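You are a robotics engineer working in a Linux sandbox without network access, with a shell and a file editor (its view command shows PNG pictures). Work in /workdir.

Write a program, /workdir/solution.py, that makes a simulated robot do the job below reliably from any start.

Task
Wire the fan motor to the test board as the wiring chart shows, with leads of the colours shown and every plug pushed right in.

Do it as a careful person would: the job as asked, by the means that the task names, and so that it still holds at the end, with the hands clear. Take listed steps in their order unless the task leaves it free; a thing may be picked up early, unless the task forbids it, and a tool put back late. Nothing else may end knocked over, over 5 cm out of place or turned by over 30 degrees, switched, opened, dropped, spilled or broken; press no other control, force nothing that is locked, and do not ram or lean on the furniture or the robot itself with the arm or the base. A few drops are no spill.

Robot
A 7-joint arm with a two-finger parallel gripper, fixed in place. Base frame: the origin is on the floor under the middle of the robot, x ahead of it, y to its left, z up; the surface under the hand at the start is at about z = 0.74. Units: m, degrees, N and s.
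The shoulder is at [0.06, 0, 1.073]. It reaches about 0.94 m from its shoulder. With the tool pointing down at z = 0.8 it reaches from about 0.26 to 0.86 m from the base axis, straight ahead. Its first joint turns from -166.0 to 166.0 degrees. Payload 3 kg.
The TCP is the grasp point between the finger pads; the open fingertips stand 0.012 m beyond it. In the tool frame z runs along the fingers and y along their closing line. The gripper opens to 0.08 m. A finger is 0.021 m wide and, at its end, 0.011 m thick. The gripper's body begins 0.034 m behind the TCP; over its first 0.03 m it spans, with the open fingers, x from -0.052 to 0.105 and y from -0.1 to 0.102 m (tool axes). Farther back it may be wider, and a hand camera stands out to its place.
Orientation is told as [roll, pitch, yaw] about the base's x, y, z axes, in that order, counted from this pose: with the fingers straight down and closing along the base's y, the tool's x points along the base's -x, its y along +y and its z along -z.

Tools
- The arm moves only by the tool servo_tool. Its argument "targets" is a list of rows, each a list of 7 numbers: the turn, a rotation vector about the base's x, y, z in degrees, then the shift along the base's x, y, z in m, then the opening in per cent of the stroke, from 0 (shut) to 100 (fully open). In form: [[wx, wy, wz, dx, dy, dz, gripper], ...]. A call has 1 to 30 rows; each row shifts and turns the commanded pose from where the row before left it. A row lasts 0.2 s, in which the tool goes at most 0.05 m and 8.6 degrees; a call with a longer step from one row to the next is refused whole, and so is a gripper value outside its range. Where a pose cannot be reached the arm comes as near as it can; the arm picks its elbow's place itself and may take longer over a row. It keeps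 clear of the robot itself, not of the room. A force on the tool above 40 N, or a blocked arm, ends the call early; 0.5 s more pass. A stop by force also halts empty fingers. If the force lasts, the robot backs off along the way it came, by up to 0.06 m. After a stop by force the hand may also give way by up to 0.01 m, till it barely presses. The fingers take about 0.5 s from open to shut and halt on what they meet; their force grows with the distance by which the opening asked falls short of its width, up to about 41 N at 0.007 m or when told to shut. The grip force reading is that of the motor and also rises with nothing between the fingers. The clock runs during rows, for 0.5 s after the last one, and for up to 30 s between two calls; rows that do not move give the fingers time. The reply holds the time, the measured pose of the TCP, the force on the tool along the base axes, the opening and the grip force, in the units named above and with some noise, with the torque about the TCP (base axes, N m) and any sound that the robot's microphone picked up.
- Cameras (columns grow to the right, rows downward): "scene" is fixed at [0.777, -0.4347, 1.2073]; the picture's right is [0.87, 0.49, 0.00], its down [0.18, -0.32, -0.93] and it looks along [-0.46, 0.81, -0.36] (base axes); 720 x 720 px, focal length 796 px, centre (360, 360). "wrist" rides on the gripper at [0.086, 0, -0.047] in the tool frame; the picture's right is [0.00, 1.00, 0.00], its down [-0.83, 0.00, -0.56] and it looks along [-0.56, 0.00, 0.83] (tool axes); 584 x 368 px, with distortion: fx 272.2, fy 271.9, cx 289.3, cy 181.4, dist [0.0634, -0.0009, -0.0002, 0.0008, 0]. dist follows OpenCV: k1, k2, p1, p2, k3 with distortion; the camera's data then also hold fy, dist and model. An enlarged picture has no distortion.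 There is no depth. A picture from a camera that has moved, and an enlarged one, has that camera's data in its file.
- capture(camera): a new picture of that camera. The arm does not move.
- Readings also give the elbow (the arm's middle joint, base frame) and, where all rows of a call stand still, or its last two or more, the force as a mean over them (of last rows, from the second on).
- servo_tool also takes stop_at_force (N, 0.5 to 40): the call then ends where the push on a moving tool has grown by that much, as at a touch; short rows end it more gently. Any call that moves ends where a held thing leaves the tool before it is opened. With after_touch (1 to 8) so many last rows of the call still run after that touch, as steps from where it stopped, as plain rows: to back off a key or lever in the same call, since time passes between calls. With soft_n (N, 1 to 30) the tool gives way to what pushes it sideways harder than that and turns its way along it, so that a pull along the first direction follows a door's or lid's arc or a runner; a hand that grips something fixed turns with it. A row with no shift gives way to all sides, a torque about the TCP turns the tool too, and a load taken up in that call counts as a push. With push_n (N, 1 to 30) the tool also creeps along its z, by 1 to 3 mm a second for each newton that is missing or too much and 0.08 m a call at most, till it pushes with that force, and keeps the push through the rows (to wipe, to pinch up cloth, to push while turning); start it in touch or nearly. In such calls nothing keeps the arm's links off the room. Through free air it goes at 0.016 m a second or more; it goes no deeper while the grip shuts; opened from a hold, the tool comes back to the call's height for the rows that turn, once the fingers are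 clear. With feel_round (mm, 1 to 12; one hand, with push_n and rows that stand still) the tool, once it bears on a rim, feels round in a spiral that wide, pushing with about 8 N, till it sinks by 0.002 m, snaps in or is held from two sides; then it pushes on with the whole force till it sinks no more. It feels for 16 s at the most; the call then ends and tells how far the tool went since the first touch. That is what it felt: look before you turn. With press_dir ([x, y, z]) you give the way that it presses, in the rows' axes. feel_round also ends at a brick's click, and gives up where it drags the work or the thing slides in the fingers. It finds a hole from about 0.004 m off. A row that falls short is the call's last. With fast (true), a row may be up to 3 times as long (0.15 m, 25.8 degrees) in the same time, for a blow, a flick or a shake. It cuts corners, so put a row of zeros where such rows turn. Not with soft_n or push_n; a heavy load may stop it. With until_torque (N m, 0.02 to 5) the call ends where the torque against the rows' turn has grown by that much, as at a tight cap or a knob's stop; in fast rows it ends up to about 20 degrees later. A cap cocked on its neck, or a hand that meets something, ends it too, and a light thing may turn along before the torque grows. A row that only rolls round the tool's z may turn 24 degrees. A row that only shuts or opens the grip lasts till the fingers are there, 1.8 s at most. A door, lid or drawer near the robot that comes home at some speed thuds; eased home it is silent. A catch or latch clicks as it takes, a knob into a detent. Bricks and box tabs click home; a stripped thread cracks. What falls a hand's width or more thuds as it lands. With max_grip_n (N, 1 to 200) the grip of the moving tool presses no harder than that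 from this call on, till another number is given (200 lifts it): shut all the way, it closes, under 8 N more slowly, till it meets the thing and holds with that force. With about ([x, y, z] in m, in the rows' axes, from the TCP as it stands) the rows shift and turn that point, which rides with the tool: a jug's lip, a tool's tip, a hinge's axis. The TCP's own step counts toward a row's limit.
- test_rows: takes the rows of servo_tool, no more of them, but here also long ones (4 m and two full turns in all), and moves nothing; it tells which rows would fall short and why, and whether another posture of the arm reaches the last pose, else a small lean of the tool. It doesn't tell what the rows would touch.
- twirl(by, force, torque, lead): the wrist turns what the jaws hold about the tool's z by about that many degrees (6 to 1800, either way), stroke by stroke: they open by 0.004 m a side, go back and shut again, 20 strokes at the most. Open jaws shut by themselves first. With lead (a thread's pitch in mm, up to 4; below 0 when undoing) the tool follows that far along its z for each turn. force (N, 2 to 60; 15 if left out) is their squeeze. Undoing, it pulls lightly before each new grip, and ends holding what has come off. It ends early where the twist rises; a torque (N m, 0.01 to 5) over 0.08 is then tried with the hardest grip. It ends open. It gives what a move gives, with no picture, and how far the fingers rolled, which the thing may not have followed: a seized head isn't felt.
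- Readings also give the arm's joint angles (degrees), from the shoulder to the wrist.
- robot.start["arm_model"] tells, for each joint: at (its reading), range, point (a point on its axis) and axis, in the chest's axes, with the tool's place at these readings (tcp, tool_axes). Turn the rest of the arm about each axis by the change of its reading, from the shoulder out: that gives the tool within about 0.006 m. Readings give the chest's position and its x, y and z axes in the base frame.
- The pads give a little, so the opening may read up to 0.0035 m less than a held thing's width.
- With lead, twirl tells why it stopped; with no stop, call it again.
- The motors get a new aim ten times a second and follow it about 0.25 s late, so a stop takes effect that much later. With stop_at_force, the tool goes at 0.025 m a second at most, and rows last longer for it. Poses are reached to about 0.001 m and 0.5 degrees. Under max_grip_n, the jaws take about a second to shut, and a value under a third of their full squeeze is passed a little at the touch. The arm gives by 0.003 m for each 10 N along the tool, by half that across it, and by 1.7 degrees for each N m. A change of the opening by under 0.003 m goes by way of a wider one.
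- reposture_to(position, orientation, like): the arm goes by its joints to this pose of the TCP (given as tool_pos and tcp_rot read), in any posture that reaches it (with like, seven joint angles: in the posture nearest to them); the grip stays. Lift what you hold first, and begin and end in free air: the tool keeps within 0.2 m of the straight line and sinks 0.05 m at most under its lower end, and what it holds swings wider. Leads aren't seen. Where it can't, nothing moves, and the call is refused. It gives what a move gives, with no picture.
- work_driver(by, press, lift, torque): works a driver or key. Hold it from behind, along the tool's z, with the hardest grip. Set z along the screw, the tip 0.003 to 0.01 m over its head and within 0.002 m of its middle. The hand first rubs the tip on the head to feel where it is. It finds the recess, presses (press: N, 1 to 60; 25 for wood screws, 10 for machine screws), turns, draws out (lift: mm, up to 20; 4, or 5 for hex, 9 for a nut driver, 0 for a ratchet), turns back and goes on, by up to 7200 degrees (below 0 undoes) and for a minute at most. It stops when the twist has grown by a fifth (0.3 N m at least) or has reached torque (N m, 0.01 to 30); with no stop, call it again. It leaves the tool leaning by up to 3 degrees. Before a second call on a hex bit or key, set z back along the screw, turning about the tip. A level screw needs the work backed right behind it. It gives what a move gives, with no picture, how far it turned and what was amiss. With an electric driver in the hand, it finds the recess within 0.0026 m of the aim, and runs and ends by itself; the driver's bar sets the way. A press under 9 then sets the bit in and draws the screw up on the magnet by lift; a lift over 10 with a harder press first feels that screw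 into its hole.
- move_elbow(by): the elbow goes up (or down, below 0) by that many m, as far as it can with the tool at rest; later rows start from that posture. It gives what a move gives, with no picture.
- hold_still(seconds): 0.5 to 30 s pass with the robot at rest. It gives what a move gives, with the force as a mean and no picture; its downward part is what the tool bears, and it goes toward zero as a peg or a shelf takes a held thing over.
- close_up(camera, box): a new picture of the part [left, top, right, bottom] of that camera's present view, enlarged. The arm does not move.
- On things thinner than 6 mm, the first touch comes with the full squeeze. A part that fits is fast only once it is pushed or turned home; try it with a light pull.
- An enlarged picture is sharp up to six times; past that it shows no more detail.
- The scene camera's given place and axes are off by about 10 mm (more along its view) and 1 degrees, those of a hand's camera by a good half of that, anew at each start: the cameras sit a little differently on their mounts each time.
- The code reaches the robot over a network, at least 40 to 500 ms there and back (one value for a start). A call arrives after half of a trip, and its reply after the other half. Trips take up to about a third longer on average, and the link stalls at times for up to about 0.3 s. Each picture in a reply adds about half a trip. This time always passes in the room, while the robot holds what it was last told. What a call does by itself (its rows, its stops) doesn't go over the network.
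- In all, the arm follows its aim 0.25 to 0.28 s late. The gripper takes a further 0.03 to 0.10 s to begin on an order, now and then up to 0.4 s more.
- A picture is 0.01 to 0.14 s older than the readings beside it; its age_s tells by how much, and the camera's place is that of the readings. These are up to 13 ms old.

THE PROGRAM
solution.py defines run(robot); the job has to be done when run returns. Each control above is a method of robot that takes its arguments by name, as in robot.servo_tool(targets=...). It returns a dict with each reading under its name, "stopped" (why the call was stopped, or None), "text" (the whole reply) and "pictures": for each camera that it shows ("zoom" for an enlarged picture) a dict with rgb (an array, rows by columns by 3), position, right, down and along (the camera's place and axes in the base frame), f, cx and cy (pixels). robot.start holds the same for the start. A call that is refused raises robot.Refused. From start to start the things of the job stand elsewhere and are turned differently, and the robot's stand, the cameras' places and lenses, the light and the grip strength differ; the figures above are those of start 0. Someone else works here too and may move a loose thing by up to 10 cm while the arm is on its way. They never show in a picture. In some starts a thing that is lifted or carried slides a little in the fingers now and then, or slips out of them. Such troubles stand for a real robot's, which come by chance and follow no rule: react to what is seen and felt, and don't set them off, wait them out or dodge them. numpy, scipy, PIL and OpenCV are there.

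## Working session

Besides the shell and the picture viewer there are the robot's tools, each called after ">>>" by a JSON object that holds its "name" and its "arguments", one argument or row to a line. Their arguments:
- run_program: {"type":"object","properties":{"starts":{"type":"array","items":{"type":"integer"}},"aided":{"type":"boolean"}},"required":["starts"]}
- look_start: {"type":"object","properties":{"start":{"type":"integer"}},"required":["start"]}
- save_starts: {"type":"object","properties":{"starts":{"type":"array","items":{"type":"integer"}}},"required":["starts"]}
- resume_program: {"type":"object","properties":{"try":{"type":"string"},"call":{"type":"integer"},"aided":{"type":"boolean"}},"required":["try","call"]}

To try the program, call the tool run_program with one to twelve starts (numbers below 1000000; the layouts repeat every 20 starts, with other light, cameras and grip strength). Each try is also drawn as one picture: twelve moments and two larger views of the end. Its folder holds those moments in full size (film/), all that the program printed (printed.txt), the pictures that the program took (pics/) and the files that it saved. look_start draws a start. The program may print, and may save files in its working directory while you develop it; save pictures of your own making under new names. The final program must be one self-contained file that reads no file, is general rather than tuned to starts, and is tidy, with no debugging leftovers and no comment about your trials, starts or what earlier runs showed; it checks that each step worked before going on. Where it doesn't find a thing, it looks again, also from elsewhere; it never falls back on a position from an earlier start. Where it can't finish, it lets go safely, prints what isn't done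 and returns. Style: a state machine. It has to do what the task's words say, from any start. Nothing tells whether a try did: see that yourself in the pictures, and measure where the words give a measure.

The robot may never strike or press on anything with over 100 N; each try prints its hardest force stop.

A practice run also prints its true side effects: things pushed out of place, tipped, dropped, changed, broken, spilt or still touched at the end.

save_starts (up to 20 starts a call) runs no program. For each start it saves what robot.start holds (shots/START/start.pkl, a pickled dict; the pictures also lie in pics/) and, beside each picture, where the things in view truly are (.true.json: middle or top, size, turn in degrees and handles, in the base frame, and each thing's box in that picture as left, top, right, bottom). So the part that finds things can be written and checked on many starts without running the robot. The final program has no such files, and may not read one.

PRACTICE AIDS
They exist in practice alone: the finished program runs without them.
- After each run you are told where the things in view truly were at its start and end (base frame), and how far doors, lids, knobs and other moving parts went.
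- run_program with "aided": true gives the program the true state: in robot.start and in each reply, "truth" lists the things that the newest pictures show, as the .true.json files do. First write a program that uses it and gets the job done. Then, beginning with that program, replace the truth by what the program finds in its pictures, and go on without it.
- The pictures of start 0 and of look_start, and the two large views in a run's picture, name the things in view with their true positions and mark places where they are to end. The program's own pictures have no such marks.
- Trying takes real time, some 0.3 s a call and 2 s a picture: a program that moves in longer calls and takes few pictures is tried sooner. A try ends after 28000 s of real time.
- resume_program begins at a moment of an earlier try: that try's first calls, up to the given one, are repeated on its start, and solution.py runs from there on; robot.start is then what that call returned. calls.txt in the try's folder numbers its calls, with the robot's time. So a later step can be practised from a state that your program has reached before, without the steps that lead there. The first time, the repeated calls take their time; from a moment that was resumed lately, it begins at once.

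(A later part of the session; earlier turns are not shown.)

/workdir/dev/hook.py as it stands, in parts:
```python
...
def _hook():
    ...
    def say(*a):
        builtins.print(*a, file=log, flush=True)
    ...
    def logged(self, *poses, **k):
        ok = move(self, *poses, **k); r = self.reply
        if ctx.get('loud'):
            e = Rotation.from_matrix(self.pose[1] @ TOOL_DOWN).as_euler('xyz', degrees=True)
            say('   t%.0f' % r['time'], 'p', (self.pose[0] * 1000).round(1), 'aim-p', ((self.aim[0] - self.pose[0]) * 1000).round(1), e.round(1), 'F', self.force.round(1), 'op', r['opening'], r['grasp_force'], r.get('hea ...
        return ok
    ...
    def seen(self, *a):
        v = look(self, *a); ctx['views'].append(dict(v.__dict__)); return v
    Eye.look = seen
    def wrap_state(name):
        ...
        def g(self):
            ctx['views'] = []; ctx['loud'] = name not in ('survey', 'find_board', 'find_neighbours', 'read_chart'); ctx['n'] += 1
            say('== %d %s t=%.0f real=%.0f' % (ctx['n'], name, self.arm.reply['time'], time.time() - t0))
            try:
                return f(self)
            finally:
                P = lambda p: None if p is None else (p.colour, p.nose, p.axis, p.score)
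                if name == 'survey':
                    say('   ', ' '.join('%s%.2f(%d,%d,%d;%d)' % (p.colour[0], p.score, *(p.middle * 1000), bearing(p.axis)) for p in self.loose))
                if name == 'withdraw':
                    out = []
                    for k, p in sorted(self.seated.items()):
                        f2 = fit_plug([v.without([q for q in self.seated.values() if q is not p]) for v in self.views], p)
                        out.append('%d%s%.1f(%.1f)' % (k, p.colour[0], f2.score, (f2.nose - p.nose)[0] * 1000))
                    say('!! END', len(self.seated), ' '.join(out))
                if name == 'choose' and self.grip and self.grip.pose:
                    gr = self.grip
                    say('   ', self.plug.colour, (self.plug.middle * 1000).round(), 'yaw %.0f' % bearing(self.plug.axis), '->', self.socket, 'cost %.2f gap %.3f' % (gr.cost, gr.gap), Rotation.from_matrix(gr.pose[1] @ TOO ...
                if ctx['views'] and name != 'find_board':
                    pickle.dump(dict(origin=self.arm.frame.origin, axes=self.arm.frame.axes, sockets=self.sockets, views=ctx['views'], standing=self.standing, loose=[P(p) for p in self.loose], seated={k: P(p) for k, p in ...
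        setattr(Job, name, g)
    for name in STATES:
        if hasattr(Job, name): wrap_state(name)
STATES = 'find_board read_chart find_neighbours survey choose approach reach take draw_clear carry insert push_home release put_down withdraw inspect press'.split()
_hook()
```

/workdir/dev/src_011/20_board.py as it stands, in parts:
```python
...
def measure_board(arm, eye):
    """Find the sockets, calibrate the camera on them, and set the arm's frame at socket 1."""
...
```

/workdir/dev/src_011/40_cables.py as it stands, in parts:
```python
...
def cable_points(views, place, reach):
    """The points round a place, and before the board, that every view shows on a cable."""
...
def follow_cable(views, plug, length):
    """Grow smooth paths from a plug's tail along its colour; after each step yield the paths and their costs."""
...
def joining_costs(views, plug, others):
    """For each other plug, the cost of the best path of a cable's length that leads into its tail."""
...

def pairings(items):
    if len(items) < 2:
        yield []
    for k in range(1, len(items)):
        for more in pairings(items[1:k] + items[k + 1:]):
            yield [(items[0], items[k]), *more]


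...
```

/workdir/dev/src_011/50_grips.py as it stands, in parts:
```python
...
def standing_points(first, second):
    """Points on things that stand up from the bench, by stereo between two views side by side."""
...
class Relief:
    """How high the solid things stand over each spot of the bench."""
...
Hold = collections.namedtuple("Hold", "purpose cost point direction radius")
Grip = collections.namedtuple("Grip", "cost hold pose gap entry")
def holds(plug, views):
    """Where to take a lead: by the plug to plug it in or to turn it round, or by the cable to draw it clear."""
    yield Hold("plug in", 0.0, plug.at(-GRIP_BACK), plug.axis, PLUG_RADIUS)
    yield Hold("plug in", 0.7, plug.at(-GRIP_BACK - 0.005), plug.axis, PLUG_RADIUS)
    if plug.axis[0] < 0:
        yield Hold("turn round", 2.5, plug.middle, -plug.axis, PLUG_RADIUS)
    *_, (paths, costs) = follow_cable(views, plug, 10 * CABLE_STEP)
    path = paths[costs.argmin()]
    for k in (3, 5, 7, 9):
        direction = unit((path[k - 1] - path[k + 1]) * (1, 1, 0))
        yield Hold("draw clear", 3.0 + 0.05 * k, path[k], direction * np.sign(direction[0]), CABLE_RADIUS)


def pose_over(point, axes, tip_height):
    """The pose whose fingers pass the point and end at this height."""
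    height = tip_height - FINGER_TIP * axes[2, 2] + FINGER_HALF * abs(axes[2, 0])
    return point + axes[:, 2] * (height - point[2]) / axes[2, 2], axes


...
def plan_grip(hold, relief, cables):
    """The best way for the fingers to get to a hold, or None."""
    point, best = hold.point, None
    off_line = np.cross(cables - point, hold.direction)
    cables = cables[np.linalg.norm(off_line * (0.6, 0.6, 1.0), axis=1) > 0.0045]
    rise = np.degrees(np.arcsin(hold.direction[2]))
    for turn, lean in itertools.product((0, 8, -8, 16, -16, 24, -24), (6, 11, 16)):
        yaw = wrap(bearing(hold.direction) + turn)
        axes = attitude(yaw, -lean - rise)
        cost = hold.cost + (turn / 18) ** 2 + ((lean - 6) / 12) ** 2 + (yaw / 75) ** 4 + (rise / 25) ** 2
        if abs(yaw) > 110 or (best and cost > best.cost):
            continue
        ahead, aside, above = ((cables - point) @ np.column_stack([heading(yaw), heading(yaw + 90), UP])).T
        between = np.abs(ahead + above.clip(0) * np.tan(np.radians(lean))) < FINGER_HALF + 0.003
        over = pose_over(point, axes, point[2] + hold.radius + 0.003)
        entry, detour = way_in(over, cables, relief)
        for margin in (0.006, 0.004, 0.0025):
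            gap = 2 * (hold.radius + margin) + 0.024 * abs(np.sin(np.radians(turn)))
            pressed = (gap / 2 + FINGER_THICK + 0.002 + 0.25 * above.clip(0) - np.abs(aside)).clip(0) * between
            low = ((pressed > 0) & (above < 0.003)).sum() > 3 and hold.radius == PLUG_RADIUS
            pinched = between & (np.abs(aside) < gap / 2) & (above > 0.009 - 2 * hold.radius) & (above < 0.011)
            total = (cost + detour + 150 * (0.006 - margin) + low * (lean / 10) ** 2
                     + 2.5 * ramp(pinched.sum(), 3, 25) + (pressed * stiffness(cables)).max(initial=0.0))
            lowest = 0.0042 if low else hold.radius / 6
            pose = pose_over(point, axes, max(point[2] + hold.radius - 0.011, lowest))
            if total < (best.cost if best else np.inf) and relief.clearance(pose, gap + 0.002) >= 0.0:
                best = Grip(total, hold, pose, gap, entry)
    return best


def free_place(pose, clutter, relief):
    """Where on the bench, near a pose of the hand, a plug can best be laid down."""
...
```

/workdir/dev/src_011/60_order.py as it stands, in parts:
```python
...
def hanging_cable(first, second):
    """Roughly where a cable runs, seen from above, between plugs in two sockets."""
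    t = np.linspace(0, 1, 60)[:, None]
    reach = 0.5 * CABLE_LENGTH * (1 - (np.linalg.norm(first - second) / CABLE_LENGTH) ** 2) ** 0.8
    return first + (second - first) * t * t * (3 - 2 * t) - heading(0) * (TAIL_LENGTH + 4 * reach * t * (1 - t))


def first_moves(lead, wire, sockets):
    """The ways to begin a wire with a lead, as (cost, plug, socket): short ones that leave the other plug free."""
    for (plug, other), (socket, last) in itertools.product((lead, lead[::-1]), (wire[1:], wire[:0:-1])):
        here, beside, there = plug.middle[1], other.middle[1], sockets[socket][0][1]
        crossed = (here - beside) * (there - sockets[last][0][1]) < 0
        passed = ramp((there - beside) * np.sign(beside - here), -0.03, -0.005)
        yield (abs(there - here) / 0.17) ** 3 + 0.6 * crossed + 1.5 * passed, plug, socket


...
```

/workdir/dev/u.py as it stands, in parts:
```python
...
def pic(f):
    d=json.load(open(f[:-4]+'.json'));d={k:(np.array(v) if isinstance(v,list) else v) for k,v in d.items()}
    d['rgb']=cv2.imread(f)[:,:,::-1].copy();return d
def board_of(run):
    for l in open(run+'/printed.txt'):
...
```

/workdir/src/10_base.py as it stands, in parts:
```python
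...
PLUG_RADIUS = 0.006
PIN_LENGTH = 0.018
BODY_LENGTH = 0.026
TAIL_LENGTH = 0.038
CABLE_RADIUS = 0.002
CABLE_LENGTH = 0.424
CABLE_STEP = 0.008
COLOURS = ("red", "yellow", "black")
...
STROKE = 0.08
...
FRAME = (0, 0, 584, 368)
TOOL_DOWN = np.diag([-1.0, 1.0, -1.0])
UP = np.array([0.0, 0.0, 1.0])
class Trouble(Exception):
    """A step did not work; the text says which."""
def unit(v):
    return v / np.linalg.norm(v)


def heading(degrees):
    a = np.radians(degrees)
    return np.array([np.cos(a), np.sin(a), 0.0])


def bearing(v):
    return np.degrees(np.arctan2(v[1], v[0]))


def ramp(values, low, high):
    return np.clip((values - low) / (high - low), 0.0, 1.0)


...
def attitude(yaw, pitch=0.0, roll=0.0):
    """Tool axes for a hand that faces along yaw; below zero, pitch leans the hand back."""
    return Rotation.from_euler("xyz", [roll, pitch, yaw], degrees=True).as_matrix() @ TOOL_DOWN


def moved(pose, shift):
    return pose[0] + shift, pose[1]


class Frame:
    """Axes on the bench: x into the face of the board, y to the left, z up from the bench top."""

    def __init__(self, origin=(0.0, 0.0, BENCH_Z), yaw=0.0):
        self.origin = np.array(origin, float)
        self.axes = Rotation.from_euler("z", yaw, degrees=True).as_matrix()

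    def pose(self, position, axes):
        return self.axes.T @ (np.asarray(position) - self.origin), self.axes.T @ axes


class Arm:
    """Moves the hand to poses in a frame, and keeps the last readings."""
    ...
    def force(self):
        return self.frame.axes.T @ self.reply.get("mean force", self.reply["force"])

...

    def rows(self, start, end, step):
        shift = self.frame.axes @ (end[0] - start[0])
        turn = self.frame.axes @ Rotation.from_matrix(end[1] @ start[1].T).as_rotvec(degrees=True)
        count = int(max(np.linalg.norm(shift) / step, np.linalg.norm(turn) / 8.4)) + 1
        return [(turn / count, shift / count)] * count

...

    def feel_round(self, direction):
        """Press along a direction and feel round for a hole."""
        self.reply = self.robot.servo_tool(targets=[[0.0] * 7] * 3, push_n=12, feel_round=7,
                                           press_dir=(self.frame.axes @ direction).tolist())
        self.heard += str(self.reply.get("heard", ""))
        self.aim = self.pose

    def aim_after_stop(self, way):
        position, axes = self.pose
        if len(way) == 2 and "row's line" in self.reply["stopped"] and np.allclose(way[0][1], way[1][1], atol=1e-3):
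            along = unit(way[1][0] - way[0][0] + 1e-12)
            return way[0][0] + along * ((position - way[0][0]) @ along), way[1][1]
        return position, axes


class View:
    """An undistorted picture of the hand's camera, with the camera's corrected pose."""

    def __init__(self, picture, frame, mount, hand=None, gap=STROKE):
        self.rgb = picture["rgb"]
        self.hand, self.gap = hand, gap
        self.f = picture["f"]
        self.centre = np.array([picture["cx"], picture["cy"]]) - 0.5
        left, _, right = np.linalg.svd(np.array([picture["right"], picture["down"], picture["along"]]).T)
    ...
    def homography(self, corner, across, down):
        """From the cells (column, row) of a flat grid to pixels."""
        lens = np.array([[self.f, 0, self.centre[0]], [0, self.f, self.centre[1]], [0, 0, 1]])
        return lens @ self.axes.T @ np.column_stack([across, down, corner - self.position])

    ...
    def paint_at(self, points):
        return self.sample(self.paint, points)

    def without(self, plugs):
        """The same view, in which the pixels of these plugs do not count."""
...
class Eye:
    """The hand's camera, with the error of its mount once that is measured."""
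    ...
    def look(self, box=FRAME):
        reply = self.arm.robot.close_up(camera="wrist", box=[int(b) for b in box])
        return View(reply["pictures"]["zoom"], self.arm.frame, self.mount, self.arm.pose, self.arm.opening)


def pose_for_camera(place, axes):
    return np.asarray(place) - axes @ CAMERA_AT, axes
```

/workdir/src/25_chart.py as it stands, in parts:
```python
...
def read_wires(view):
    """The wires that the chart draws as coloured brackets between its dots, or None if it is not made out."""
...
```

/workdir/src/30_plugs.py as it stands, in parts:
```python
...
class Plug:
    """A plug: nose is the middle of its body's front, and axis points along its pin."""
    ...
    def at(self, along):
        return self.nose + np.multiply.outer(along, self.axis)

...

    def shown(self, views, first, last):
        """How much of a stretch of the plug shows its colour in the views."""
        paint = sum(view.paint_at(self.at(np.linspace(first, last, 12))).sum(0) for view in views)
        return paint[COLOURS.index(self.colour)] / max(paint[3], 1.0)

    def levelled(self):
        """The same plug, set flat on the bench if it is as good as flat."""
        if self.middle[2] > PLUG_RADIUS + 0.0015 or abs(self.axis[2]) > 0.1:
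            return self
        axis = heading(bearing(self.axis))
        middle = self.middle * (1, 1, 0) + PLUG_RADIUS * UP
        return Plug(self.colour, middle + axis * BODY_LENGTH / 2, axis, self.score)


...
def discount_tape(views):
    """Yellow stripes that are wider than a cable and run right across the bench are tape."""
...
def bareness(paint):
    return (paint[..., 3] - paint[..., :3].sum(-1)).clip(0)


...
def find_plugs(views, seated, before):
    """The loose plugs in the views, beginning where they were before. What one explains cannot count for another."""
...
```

```bash
cd /workdir; python3 - <<'E'
s=open('src/10_base.py').read()
a=s.index('    def rows(self, start, end, step):');b=s.index('    def feel_round(self, direction):')
s=s[:a]+'''    def row(self, start, end):
        turn, shift = turn_between(start, end), end[0] - start[0]
        percent = np.clip(100.0 * self.gap / STROKE, 0.0, 100.0)
        return np.r_[self.frame.axes @ turn, self.frame.axes @ shift, percent].tolist()

    def move(self, *poses, gap=None, step=0.045, rest=0, **options):
        """Go through the poses in straight lines. False if the hand was stopped or fell short."""
        self.gap = self.gap if gap is None else gap
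        way = [self.aim]
        for start, end in zip([self.aim, *poses], poses):
            count = int(max(np.linalg.norm(end[0] - start[0]) / step, np.linalg.norm(turn_between(start, end)) / 8.4))
            way += [between(start, end, share) for share in np.linspace(0, 1, count + 2)[1:]]
        way += way[-1:] * (rest if poses else max(rest, 1))
        for first in range(0, len(way) - 1, 30):
            part = way[first:first + 31]
            self.reply = self.robot.servo_tool(targets=list(map(self.row, part, part[1:])), **options)
            self.heard += str(self.reply.get("heard", ""))
            self.aim = part[-1]
            if self.reply["stopped"]:
                self.aim = self.aim_after_stop(part[0], part[-1])
                return False
            if np.linalg.norm(self.pose[0] - self.aim[0]) > 0.007 or np.abs(turn_between(self.pose, self.aim)).max() > 3:
                self.aim = self.pose
                return False
        return True

    def glide(self, pose):
        """Speed up and slow down over the time of one swing of a hanging lead, so that it is not set swinging."""
        count = int(np.linalg.norm(pose[0] - self.aim[0]) / 0.03) + 1
        shares = np.convolve(np.ones(count), [0.5, 1, 1, 1, 1, 1, 1, 0.5]).cumsum()
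        return self.move(*[between(self.aim, pose, share) for share in shares / shares[-1]])

    def creep(self, pose, force, step=0.005):
        """Go slowly to a pose, past touches that give way. False if something holds the hand back."""
        stops = []
        while not self.move(pose, step=step, stop_at_force=force) and self.reply["stopped"]:
            stops.append(np.linalg.norm(self.pose[0] - pose[0]))
            if len(stops) > 5 or (len(stops) > 1 and stops[-2] - stops[-1] < 0.002):
                return False
        return True

    def allowing_lag(self, pose):
        """The aim that brings the hand to this position if it lags as it does now."""
        return moved(self.aim, pose[0] - self.pose[0])

'''+s[b:]
a=s.index('    def aim_after_stop(self, way):');b=s.index('class View:')
s=s[:a]+'''    def aim_after_stop(self, start, end):
        position, axes = self.pose
        if "row's line" in self.reply["stopped"] and np.allclose(start[1], end[1], atol=1e-3):
            along = unit(end[0] - start[0] + 1e-12)
            return start[0] + along * ((position - start[0]) @ along), end[1]
        return position, axes


'''+s[b:]
s=s.replace('''class Frame:''','''def turn_between(start, end):
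    return Rotation.from_matrix(end[1] @ start[1].T).as_rotvec(degrees=True)


def between(start, end, share):
    turn = Rotation.from_rotvec(share * turn_between(start, end), degrees=True)
    return start[0] + share * (end[0] - start[0]), turn.as_matrix() @ start[1]


class Frame:''')
open('src/10_base.py','w').write(s)

s=open('src/30_plugs.py').read()
a=s.index('    def shown(self');b=s.index('    def levelled')
s=s[:a]+'''    def is_gone(self, views, first, last):
        """Whether the views show more of the background than of the plug along a stretch of it."""
        side = unit(np.cross(UP, self.axis))
        points = self.at(np.linspace(first, last, 10))[:, None] + np.multiply.outer((-0.002, 0.0, 0.002), side)
        paints = np.array([view.paint_at(points) for view in views])
        return bareness(paints).sum() > paints[..., COLOURS.index(self.colour)].sum() + 6

    def apart_from(self, other):
        return np.linalg.norm(self.middle - other.middle)

'''+s[b:]
open('src/30_plugs.py','w').write(s)

s=open('src/40_cables.py').read()
a=s.index('def pairings(items):')
s=s[:a]+'''def other_end(views, seated, expected, plugs, strangers, all_seen):
    """Which plug shares a seated plug's cable: by the cable, and by lying newly near where it is expected."""
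    if len(plugs) < 2 and all_seen:
        return plugs[0]
    doubts = joining_costs(views, seated, plugs).clip(0, 22)
    other_end.dbg = doubts.round(1)
    for k, plug in enumerate(plugs):
        doubts[k] += 3 * np.log1p(plug.apart_from(expected) / 0.02)
        doubts[k] += 5 * any(plug.apart_from(stranger) < 0.005 for stranger in strangers)
    print("# ends", other_end.dbg, doubts.round(1))
    return plugs[doubts.argmin()] if doubts.min(initial=np.inf) < (np.inf if all_seen else 26) else None


'''
open('src/40_cables.py','w').write(s)

s=open('src/50_grips.py').read()
s=s.replace('''follow_cable(views, plug, 10 * CABLE_STEP)''','''follow_cable(views, plug, 16 * CABLE_STEP)''')
s=s.replace('''    for k in (3, 5, 7, 9):
        direction = unit((path[k - 1] - path[k + 1]) * (1, 1, 0))
        yield Hold("draw clear", 3.0 + 0.05 * k, path[k], direction * np.sign(direction[0]), CABLE_RADIUS)
''','''    for k in range(3, 16, 2):
        direction = unit((path[k - 1] - path[k + 1]) * (1, 1, 0))
        yield Hold("draw clear", 3.0 + 0.06 * k, path[k], direction * np.sign(direction[0]), CABLE_RADIUS)
''')
s=s.replace('''            low = ((pressed > 0) & (above < 0.003)).sum() > 3 and hold.radius == PLUG_RADIUS
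''','''            low = ((pressed > 0) & (above < 0.003)).sum() > 3
            if low and hold.radius == CABLE_RADIUS:
                continue
''')
s+='''def landing(views, wire, sockets):
    """The socket for a hanging lead's held plug, and how its other plug should lie: on a clear spot near its own."""
    cell, corner = 0.002, np.array([-0.30, -0.62, 0.004])
    crowds = []
    for view in views:
        grid = view.homography(corner, heading(0) * cell, heading(90) * cell)
        flat = cv2.warpPerspective(view.paint, grid, (146, 360), flags=cv2.INTER_LINEAR | cv2.WARP_INVERSE_MAP)
        leads = flat[..., :3].max(2)
        crowd = leads + 4 * cv2.morphologyEx(leads, cv2.MORPH_OPEN, np.ones((5, 5))) + 0.5 * (1 - flat[..., 3])
        crowds.append(cv2.GaussianBlur(crowd, (0, 0), 0.026 / cell, sigmaY=0.017 / cell))
    y, x = np.mgrid[:360, :146] * cell + corner[1::-1, None, None]
    common = 9 * np.min(crowds, 0) + 0.3 * ((x + 0.14) / 0.06) ** 2
    common[(x < -0.22) | (x > -0.085) | (y < -0.54) | (y > 0.015)] = np.inf
    choices = []
    for first, second in (wire.ends, wire.ends[::-1]):
        here, there = sockets[first][0][1], sockets[second][0][1]
        costs = common + 1.2 * np.exp(-((y - here) / 0.035) ** 2) + 0.5 * ((y - here) * (there - here) < 0)
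        costs += ((y - there) / 0.22) ** 2 + 3 * ramp(np.hypot(x + TAIL_LENGTH, y - here), 0.17, 0.30)
        best = np.unravel_index(costs.argmin(), costs.shape)
        axis = unit(np.array([1.0, 3 * (y[best] - here), 0.0]))
        nose = np.array([x[best], y[best], PLUG_RADIUS]) + axis * BODY_LENGTH / 2
        choices.append((costs[best], first, Plug(wire.colour, nose, axis)))
    landing.dbg = min(choices)[0]
    return min(choices)[1:]


'''
open('src/50_grips.py','w').write(s)

s=open('src/60_order.py').read()
a=s.index('def first_moves(')
s=s[:a]+'''def likely_leads(plugs):
    """The loose plugs in groups that seem to belong to one lead each: alike in colour, and side by side."""
    def doubt(pair):
        apart = pair[0].nose - pair[1].nose
        return np.linalg.norm(apart) + 2 * abs(apart @ (pair[0].axis + pair[1].axis))

    leads, left = [], list(plugs)
    for a, b in sorted(itertools.combinations(plugs, 2), key=doubt):
        if a.colour == b.colour and a in left and b in left:
            leads.append((a, b))
            left = [plug for plug in left if plug not in (a, b)]
    return leads + [(plug,) for plug in left]


def rank_moves(leads, wires, sockets):
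    """Each way to go on, as (cost, plug, wire). The cost is for the loose plugs that finished cables will cover."""
    @functools.cache
    def covers(wire, lead):
        path = hanging_cable(*[sockets[n][0] for n in wire.ends])
        harms = []
        for plug in lead:
            apart = np.linalg.norm((path - plug.middle)[:, :2], axis=1).min()
            harms.append(np.exp(-(apart / 0.02) ** 2) * (1 + ramp(-plug.middle[0], 0.08, 0.13))
                         + np.exp(-(apart / 0.03) ** 2) * 1.5 * ramp(plug.middle[0], -0.08, -0.055))
        crossings = sum(np.linalg.norm((path - plug.at(-0.1))[:, :2], axis=1).min() < 0.03 for plug in lead)
        return (np.mean(harms) + min(harms) + 0.15 * crossings) * (1.5 if lead[0].colour == "black" else 1.0)

    def moves(leads, wires):
        for lead, wire in itertools.product(leads, wires):
            if lead[0].colour == wire.colour:
                others = leads - {lead}
                yield least(others, wires - {wire}) + sum(covers(wire, other) for other in others), lead, wire

    @functools.cache
    def least(leads, wires):
        return min((move[0] for move in moves(leads, wires)), default=0.0)

    return [(cost + 0.3 * abs(plug.middle[1] - sockets[wire.ends[0]][0][1]), plug, wire)
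            for cost, lead, wire in moves(frozenset(leads), frozenset(wires)) for plug in lead]


'''
open('src/60_order.py','w').write(s)
E
cat > src/70_job.py <<'E'
# ---------------------------------------------------------------- the job

class Job:
    """A state machine: each state is a method that returns the next one, or raises Trouble."""

    MOST_SETBACKS = 30

    def __init__(self, robot):
        self.arm = Arm(robot)
        self.eye = Eye(self.arm)
        self.sockets, self.wires, self.standing, self.views = {}, [], np.zeros((0, 3)), []
        self.seated, self.free_ends, self.loose, self.tried = {}, {}, [], []
        self.wire = self.socket = self.plug = self.grip = self.held = self.laid = None
        self.fallback, self.setbacks = self.find_board, 0

    def run(self):
        state = self.find_board
        while state:
            try:
                state = state()
            except (Trouble, self.arm.robot.Refused) as trouble:
                print(f"Setback: {trouble}.")
                self.setbacks += 1
                state = self.recover if self.setbacks <= self.MOST_SETBACKS + 1 else self.report

    # ---- getting to know the place

    def find_board(self):
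        self.sockets = measure_board(self.arm, self.eye)
        return self.read_chart

    def read_chart(self):
        """Read the chart from one place after another, till two readings agree."""
        self.fallback, readings = self.read_chart, []
        for x, y in itertools.product((-0.24, -0.30), (-0.18, -0.25, -0.11)):
            wires = read_wires(self.look_from(x, y, 0.36, -50, (92, 50, 492, 300) if x > -0.27 else FRAME))
            if wires and wires in readings:
                self.wires = wires
                return self.find_neighbours
            readings.append(wires)
        raise Trouble("the chart could not be read")

    def find_neighbours(self):
        self.fallback = self.survey
        for y in (0.01, -0.60):
            pair = [self.look_from(-0.21, y + aside, 0.26, 12) for aside in (0.0, 0.05)]
            self.standing = np.vstack([self.standing, standing_points(*pair)])
        return self.survey

    def survey(self):
        """See that the seated plugs are still in, and find the loose ones; look again if one is missing."""
        self.views = []
        for sweep in range(2):
            self.views += self.look_along_bench(self.setbacks + sweep)
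            self.check_seated()
            wanted = collections.Counter(wire.colour for wire in self.wires for n in wire.ends if n not in self.seated)
            found = find_plugs(self.views, self.seated.values(), self.loose)
            missing = wanted - collections.Counter(plug.colour for plug in found if plug.score > 0.5)
            if not missing:
                break
        strangers = [plug for plug in self.loose if plug not in self.free_ends.values()]
        self.loose = [plug for colour, count in wanted.items()
                      for plug in [plug for plug in found if plug.colour == colour][:count]]
        for socket, expected in self.free_ends.items():
            plugs = [plug for plug in self.loose if plug.colour == expected.colour]
            plugs = [plug for plug in plugs if plug not in self.free_ends.values()]
            self.free_ends[socket] = other_end(self.views, self.seated[self.partner(socket)], expected, plugs,
                                               strangers, not missing[expected.colour]) or expected
        return self.choose if wanted else self.withdraw

    # ---- taking hold

    def choose(self):
        """Pick the next plug, its wire and the grip. A lead that is begun comes first."""
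        moves = [(0.0, plug, self.wire_at(socket)) for socket, plug in self.free_ends.items() if plug in self.loose]
        begun = {plug.colour for plug in self.free_ends.values()}
        leads = likely_leads([plug for plug in self.loose if plug not in self.free_ends.values()])
        wires = [wire for wire in self.wires if not set(wire.ends) & set(self.seated)]
        moves += [(10.0 + cost + 3 * ramp(-plug.score, -0.6, -0.3), plug, wire)
                  for cost, plug, wire in rank_moves(leads, wires, self.sockets) if plug.colour not in begun]
        views = [view.without([*self.loose, *self.seated.values()]) for view in self.views]

        @functools.cache
        def grip_for(plug):
            relief, best = self.relief(plug), Grip(np.inf, *[None] * 4)
            for hold in holds(plug, self.views):
                hold = hold._replace(cost=hold.cost + 1.6 * self.tries_at(hold))
                if hold.cost < best.cost:
                    grip = plan_grip(hold, relief, cable_points(views, hold.point, 0.056))
                    best = grip if grip and grip.cost < best.cost else best
            return best

        least = np.inf
        for cost, plug, wire in sorted(moves, key=lambda move: move[0]):
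            if cost < least and cost + grip_for(plug).cost < least:
                least, self.plug, self.wire, self.grip = cost + grip_for(plug).cost, plug, wire, grip_for(plug)
        if least == np.inf:
            raise Trouble("no plug that is still wanted was seen within reach")
        return self.approach

    def approach(self):
        """Stand over the plug and see that it is still there."""
        hold, entry = self.grip.hold, self.grip.entry
        self.tried.append(hold.point)
        self.arm.move(moved(entry, max(0.105 - entry[0][2], 0.04) * UP), gap=STROKE, rest=2)
        if np.linalg.norm((self.arm.pose[0] - entry[0])[:2]) > 0.012:
            raise Trouble("the hand did not get over the plug")
        if self.plug.is_gone([self.eye.look()], -0.024, -0.002):
            raise Trouble("the plug is no longer where it was")
        return self.reach

    def reach(self):
        """Come down between the cables with the fingers shut, open them over the hold, and go down round it."""
        arm, grip = self.arm, self.grip
        arm.move(moved(grip.entry, max(0.078 - grip.entry[0][2], 0.015) * UP), gap=0.0, rest=2)
        arm.creep(arm.allowing_lag(grip.entry), 5.0)
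        if arm.pose[0][2] > grip.entry[0][2] + 0.005:
            raise Trouble("the fingers did not get down between the cables")
        over = moved(grip.pose, (grip.entry[0][2] - grip.pose[0][2]) * UP)
        if np.linalg.norm((over[0] - arm.pose[0])[:2]) > 0.003:
            arm.creep(arm.allowing_lag(over), 6.0)
        arm.move(gap=grip.gap, rest=1)
        for _ in range(2):
            error = (over[0] - arm.pose[0]) * (1, 1, 0)
            if np.linalg.norm(error) > 0.0012:
                arm.move(moved(arm.aim, 0.7 * error.clip(-0.005, 0.005)), rest=1)
        arm.creep(arm.allowing_lag(grip.pose), 4.0, step=0.0022)
        if arm.pose[0][2] > pose_over(grip.hold.point, grip.pose[1], max(grip.hold.point[2] - 0.0005, 0.004))[0][2]:
            raise Trouble("the fingers did not get down round the lead")
        return self.take

    def take(self):
        """Close the fingers, and note how the plug lies in them."""
        arm = self.arm
        if arm.force[2] > 2.0:
            arm.move(moved(arm.aim, 0.0003 * (arm.force[2] - 1.0) * UP), rest=1)
        arm.move(gap=0.0, rest=2)
        if self.grip.hold.purpose == "draw clear":
            return self.draw_clear
        if not self.holding():
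            arm.move(gap=self.grip.gap, rest=1)
            raise Trouble("the fingers closed on no plug")
        position, axes = arm.pose
        middle, axis = (self.plug.middle - position) @ axes * (1, 0, 1), unit(self.plug.axis @ axes * (1, 0, 1))
        self.held = Plug(self.plug.colour, middle + axis * BODY_LENGTH / 2, axis)
        if self.grip.hold.purpose == "turn round":
            return self.put_down
        return self.carry if set(self.wire.ends) & set(self.seated) else self.lift

    def draw_clear(self):
        """Draw a plug by its cable away from its neighbours, the board and the things at the sides."""
        arm, point = self.arm, self.grip.hold.point
        goal = point + 0.05 * unit((point - self.plug.middle) * (1, 1, 0))
        shift = np.clip(goal, (-0.31, -0.53, 0.0), (-0.10, 0.0, 1.0)) - point
        lifted = moved(arm.aim, 0.004 * UP)
        arm.move(lifted)
        arm.creep(moved(lifted, shift + max(0.05 - np.linalg.norm(shift), 0.0) * 2 * UP), 4.0)
        arm.move(gap=self.grip.gap, rest=1)
        return self.survey

    # ---- bringing a plug to its socket

    def lift(self):
        """Draw the whole lead up till it hangs free of the others. The pin dips, so that cables slide off it."""
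        (x, y, _), axes = self.arm.aim
        x, yaw = min(x, -0.10), bearing(-axes[:, 0])
        self.tow(moved(self.arm.aim, 0.02 * UP), (np.array([x, y, 0.12]), attitude(yaw, 28)),
                 (np.array([x, y, 0.32]), attitude(yaw / 2, 28)), (np.array([x, y, HANGING + 0.04]), attitude(0, -12)))
        return self.lay

    def lay(self):
        """Lower the hanging lead so that its other plug lies down on a clear spot, pointing at the board."""
        arm, views = self.arm, []
        middle = np.mean([self.sockets[n][0][1] for n in self.wire.ends])
        for aside in np.array([0.05, -0.05]) * np.sign(arm.aim[0][1] - middle):
            arm.glide((np.array([-0.19, middle + aside, HANGING + 0.06]), attitude(0, 10)))
            views.append(self.eye.look((132, 0, 452, 200)))
        self.check_hold()
        self.socket, self.laid = landing(views, self.wire, self.sockets)
        print("# land", self.socket, (self.laid.middle * 1000).round(), round(bearing(self.laid.axis)), round(landing.dbg, 2))
        touch = self.laid.at(PIN_LENGTH) * (1, 1, 0) + (0.042, 0.0, HANGING), attitude(0, -6)
        arm.glide(moved(touch, 0.05 * UP))
        over = self.pose_for_nose(-PIN_LENGTH - 0.013, 0.028)
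        far = moved(touch, -0.15 * self.laid.axis - 0.14 * UP)
        arm.move(touch, far, between(far, over, 0.75), step=0.02)
        self.tow(over)
        return self.insert

    def carry(self):
        """Bring a lead's second plug over to its socket: the farther, the higher, to keep the cable off the others."""
        (x, y, _), axes = self.arm.aim
        self.socket = min(set(self.wire.ends) - set(self.seated))
        over = self.pose_for_nose(-PIN_LENGTH - 0.013, 0.028)
        height = over[0][2] + min(0.02 + 0.5 * abs(over[0][1] - y), 0.13)
        self.tow(moved(self.arm.aim, 0.02 * UP), (np.array([min(x, -0.10), y, height]), axes),
                 (np.array([min(x, -0.10), over[0][1], height]), over[1]), over)
        return self.insert

    def insert(self):
        """Set the pin before its socket and push it in gently. If it meets the rim, feel for the hole."""
        arm = self.arm
        for depth in (-0.013, -0.006):
            arm.creep(self.pose_for_nose(depth - PIN_LENGTH), 6.0)
            self.check_hold()
        if np.linalg.norm(arm.pose[0] - self.pose_for_nose(-0.006 - PIN_LENGTH)[0]) > 0.008:
            raise Trouble(f"the plug did not get to socket {self.socket}")
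        arm.heard = ""
        arm.move(arm.allowing_lag(self.pose_for_nose(0.003)), step=0.005, stop_at_force=7.0)
        self.check_hold()
        print("depth", self.depth())
        if self.depth() < -0.011:
            arm.feel_round(self.inward())
            print("depth", self.depth(), "F")
        return self.push_home

    def push_home(self):
        """Push till the plug snaps home. Failing that, feel round once more, then take it farther back."""
        arm = self.arm
        for remedy in (self.feel_again, self.grip_farther_back, None):
            self.check_hold()
            arm.move(arm.pose, rest=1)
            arm.move(moved(arm.aim, 0.02 * self.inward()), step=0.002, stop_at_force=21.0)
            print("depth", self.depth(), arm.heard)
            if "snap" in arm.heard:
                return self.release
            if remedy:
                remedy()
        raise Trouble(f"the plug did not go home in socket {self.socket}")

    def feel_again(self):
        self.arm.move(self.arm.pose, rest=1)
        self.arm.feel_round(self.inward())

    def grip_farther_back(self):
        if self.depth() > -0.011:
            self.arm.move(self.arm.pose, rest=1)
            self.arm.move(gap=0.02, rest=1)
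            self.arm.move(moved(self.arm.aim, -0.006 * self.inward()), rest=1)
            self.arm.move(gap=0.0, rest=2)

    def release(self):
        arm = self.arm
        self.seated[self.socket], self.held = Plug(self.plug.colour, self.sockets[self.socket][0], self.inward()), None
        if not self.free_ends.pop(self.socket, None):
            self.free_ends[self.partner(self.socket)] = self.laid
        self.loose.remove(self.plug)
        arm.move(arm.pose, step=0.003, rest=2)
        arm.move(gap=0.022, rest=1)
        arm.move(moved(arm.aim, (-0.004, 0, 0.0)), moved(arm.aim, (-0.012, 0, 0.05)))
        return self.survey

    # ---- mending and ending

    def recover(self):
        if self.held and self.arm.opening > 0.0008:
            return self.put_down
        self.held = None
        return self.fallback if self.setbacks <= self.MOST_SETBACKS else self.withdraw

    def put_down(self):
        """Lay the held plug on a free part of the bench, pointing at the board as far as the wrist allows."""
        arm = self.arm
        if arm.pose[0][0] > -0.045:
            arm.move(moved(arm.pose, (-0.047 - arm.pose[0][0], 0, 0)), step=0.005, stop_at_force=25.0)
        position, axes = arm.pose
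        yaw = np.clip(bearing(-axes[:, 0]) - bearing(axes @ self.held.axis), -85, 85)
        axes = attitude(yaw, np.clip(-np.degrees(np.arctan2(self.held.axis[2], abs(self.held.axis[0]))), -16, 16))
        clutter = cable_points(self.views, np.array([-0.135, position[1], 0.0]), 0.11)
        place = free_place(pose_over(position * (1, 1, 0), axes, 0.002), clutter, self.relief(self.plug))
        height = np.clip(position[2], 0.07, 0.12)
        for pose in (moved(arm.aim, (height - position[2]) * UP), moved(place, (height - place[0][2]) * UP), place):
            arm.creep(pose, 4.0)
        arm.move(gap=0.024, rest=1)
        for socket, plug in self.free_ends.items():
            if plug is self.plug:
                self.free_ends[socket] = Plug(plug.colour, arm.pose[0] + axes @ self.held.nose, axes @ self.held.axis)
        self.held = None
        return self.recover

    def withdraw(self):
        self.rise(0.22)
        return self.report

    def report(self):
        if not self.wires:
            print("Not done: no lead is plugged in, since the board or the chart could not be made out.")
        for colour, ends in self.wires:
            if not set(ends) <= set(self.seated):
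                print(f"Not done: the {colour} lead from socket {ends[0]} to socket {ends[1]}.")

    # ---- small steps and measures

    def rise(self, height):
        if self.arm.aim[0][2] < height:
            self.arm.move(moved(self.arm.aim, (height - self.arm.aim[0][2]) * UP))

    def look_from(self, x, y, height, pitch, box=FRAME):
        self.rise(0.11)
        self.arm.move(pose_for_camera((x, y, height), attitude(0, pitch)), gap=STROKE, rest=3)
        return self.eye.look(box)

    def look_along_bench(self, variant):
        """Views from a zigzag of places over the leads; the next variant takes the opposite corners."""
        stations = [((-0.16, y, 0.26, 14), (-0.28, y, 0.27, 19))[(k + variant) % 2]
                    for k, y in enumerate(np.linspace(-0.60, 0.06, 7))]
        views = [self.look_from(*station) for station in stations[::1 if self.arm.pose[0][1] < -0.27 else -1]]
        discount_tape(views)
        return views

    def check_seated(self):
        for socket, plug in list(self.seated.items()):
            if plug.is_gone(self.views, -0.036, -0.012):
                print(f"The plug has come out of socket {socket}.")
                del self.seated[socket]
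                if not self.free_ends.pop(self.partner(socket), None):
                    self.free_ends[socket] = plug

    def tow(self, *poses):
        for pose in poses:
            free = self.arm.creep(pose, 4.0, step=0.015)
            self.check_hold()
            if not free:
                raise Trouble("the lead caught on something")

    def wire_at(self, socket):
        return next(wire for wire in self.wires if socket in wire.ends)

    def partner(self, socket):
        return sum(self.wire_at(socket).ends) - socket

    def relief(self, besides):
        return Relief(self.sockets, self.standing, self.seated.values(), set(self.loose) - {besides})

    def tries_at(self, hold):
        return sum(np.linalg.norm(point - hold.point) < 0.008 for point in self.tried)

    def holding(self):
        return 0.009 < self.arm.opening < 0.0128

    def check_hold(self):
        if not self.holding():
            raise Trouble("the plug slipped from the fingers")

    def inward(self):
        return heading(self.sockets[self.socket][1])

    def pose_for_nose(self, depth, raised=0.0):
        """The hand's pose that sets the held plug square to its socket, with its nose this far in."""
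        place, yaw = self.sockets[self.socket]
        axes = attitude(yaw, -np.degrees(np.arctan2(self.held.axis[2], -self.held.axis[0])))
        return place + depth * self.inward() + raised * UP - axes @ self.held.nose, axes

    def depth(self):
        position, axes = self.arm.pose
        return (position + axes @ self.held.nose - self.sockets[self.socket][0]) @ self.inward()


def run(robot):
    Job(robot).run()
E
sed -i 's/^CABLE_STEP = 0.008/CABLE_STEP = 0.008\nHANGING = 0.49/' src/10_base.py
python3 - <<'E'
s=open('/workdir/dev/hook.py').read()
s=s.replace("        if ctx.get('loud'):","        if not ok and not r['stopped']: say('!! # SHORT', r['text'][:300].replace('\\n', ' '))\n        if ctx.get('loud') or not ok:")
s=s.replace("ctx['views'].append(dict(v.__dict__))","ctx['views'].append(dict(v.__dict__))")
s=s.replace("'->', self.socket, 'cost","'->', self.wire.ends, 'cost")
s=s.replace("leads=[[P(p) for p in l] for l in self.leads]","leads=[], free_ends={k: P(p) for k, p in self.free_ends.items()}, laid=P(self.laid)")
s=s.replace("wires=self.wires)","wires=[(w.colour, *w.ends) for w in self.wires])")
s=s.replace("draw_clear carry","draw_clear lift lay carry")
s=s.replace("    for name in STATES:","""    Job.MOST_SETBACKS = 12
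    for name in STATES:""")
s=s.replace("""                if name == 'withdraw':""","""                    say('!! #', ' '.join('B%d(%d,%d,%d;%d)%s' % (k, *(p.middle * 1000), bearing(p.axis), '' if p in self.loose else '?') for k, p in self.free_ends.items())) if self.free_ends else None
                if name == 'withdraw':""")
open('/workdir/dev/hook.py','w').write(s)
s=open('/workdir/dev/u.py').read()
s=s.replace("    return d\ndef topx","    d['free_ends']={k:M(p) for k,p in d.get('free_ends',{}).items()};d['laid']=M(d.get('laid'))\n    return d\ndef topx")
open('/workdir/dev/u.py','w').write(s)
E
cat > dev/ch.py <<'E'
from u import *
import time
class J(Job):
    def __init__(s,d):
        s.__dict__.update(d);s.tried=[];s.wires=[Wire(w[0],tuple(w[1:])) for w in d['wires']];discount_tape(s.views)
def show(r,n):
    j=J(state(r,n));t=time.time();j.choose();g=j.grip
    print(r,n,'%.1fs'%(time.time()-t),j.plug.colour,(j.plug.middle*1000).round(),round(bearing(j.plug.axis)),j.wire,'%.2f'%g.cost,g.hold.purpose,g.hold.cost,Rotation.from_matrix(g.pose[1]@TOOL_DOWN).as_euler('xyz',degrees=True).round(),(g.pose[0]*1000).round(1),'%.3f'%g.gap,((g.entry[0]-g.pose[0])*1000).round())
    return j
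E
dev/r <<'E'
from ch import *
for r in (100,102,104,105,109):j=show('011_start%d'%r,4)
d=state('012_start100',9)
for w in j.wires:
    k,p=landing(d['views'],w,d['sockets']);print(w,k,(p.middle*1000).round(),round(bearing(p.axis)),landing.dbg)
d=state('012_start100',13);discount_tape(d['views']);F=find_plugs(d['views'],d['seated'].values(),[]);Y=[p for p in F if p.colour=='yellow']
p=other_end(d['views'],d['seated'][9],Plug('yellow',np.array([-.147,-.4,.006]),heading(0)),Y,state('012_start100',4)['loose'],True);print(p.middle,[q.middle for q in Y])
E
```

```text
011_start100 4 0.8s yellow [-132. -445.    6.] -8 Wire(colour='yellow', ends=(10, 13)) 0.00 plug in 0.0 [ 0. -6. -8.] [-135.5 -444.7   14. ] 0.024 [-1.  0. 14.]
011_start102 4 0.9s red [-111. -352.    6.] -1 Wire(colour='red', ends=(4, 7)) 0.00 plug in 0.0 [ 0. -6. -1.] [-114.1 -351.8   14. ] 0.024 [-1.  0. 14.]
011_start104 4 0.3s red [-126. -332.    6.] -1 Wire(colour='red', ends=(2, 3)) 0.00 plug in 0.0 [ 0. -6. -1.] [-128.9 -331.7   14. ] 0.024 [-1.  0. 14.]
011_start105 4 1.6s red [-120. -322.    6.] -10 Wire(colour='red', ends=(2, 3)) 0.00 plug in 0.0 [  0.  -6. -10.] [-123.3 -321.7   14. ] 0.024 [-1.  0. 14.]
011_start109 4 0.4s yellow [-54. -51.   6.] 17 Wire(colour='yellow', ends=(10, 13)) 0.00 plug in 0.0 [-0. -6. 17.] [-57.4 -52.1  14. ] 0.024 [-1. -0. 14.]
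Wire(colour='red', ends=(1, 5)) 5 [-176.  -48.    6.] 17 0.3792381337707248
Wire(colour='red', ends=(2, 3)) 3 [-178.  -14.    6.] 10 0.2982761349242429
Wire(colour='red', ends=(4, 7)) 7 [ -86. -102.    6.] 20 0.8519590547687017
Wire(colour='red', ends=(6, 12)) 6 [-166. -300.    6.] -19 0.9030134298925591
Wire(colour='yellow', ends=(9, 14)) 9 [-182. -364.    6.] -12 1.5368689786592606
Wire(colour='yellow', ends=(10, 13)) 13 [-172. -366.    6.] 20 1.3325024942129307
Wire(colour='black', ends=(8, 11)) 11 [-172. -308.    6.] 17 0.3577925265308451
# ends [22.   7.8  6.3] [30.9 15.9  7.8]
[-0.1494 -0.3939  0.008 ] [array([-0.1322, -0.4452,  0.006 ]), array([-0.1255, -0.4068,  0.006 ]), array([-0.1494, -0.3939,  0.008 ])]
```

```bash
cd /workdir; wc -l src/*.py dev/hook.py; ls runs | tail -20
```

```text
  307 src/10_base.py
  175 src/20_board.py
   67 src/25_chart.py
  183 src/30_plugs.py
   61 src/40_cables.py
  193 src/50_grips.py
   50 src/60_order.py
  359 src/70_job.py
   52 dev/hook.py
 1447 total
008_start5
008_start8
009_start0
009_start10
009_start15
009_start3
010_start10
010_start3
011_start100
011_start101
011_start102
011_start103
011_start104
011_start105
011_start106
011_start107
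011_start108
011_start109
012_start100
012_start104
```

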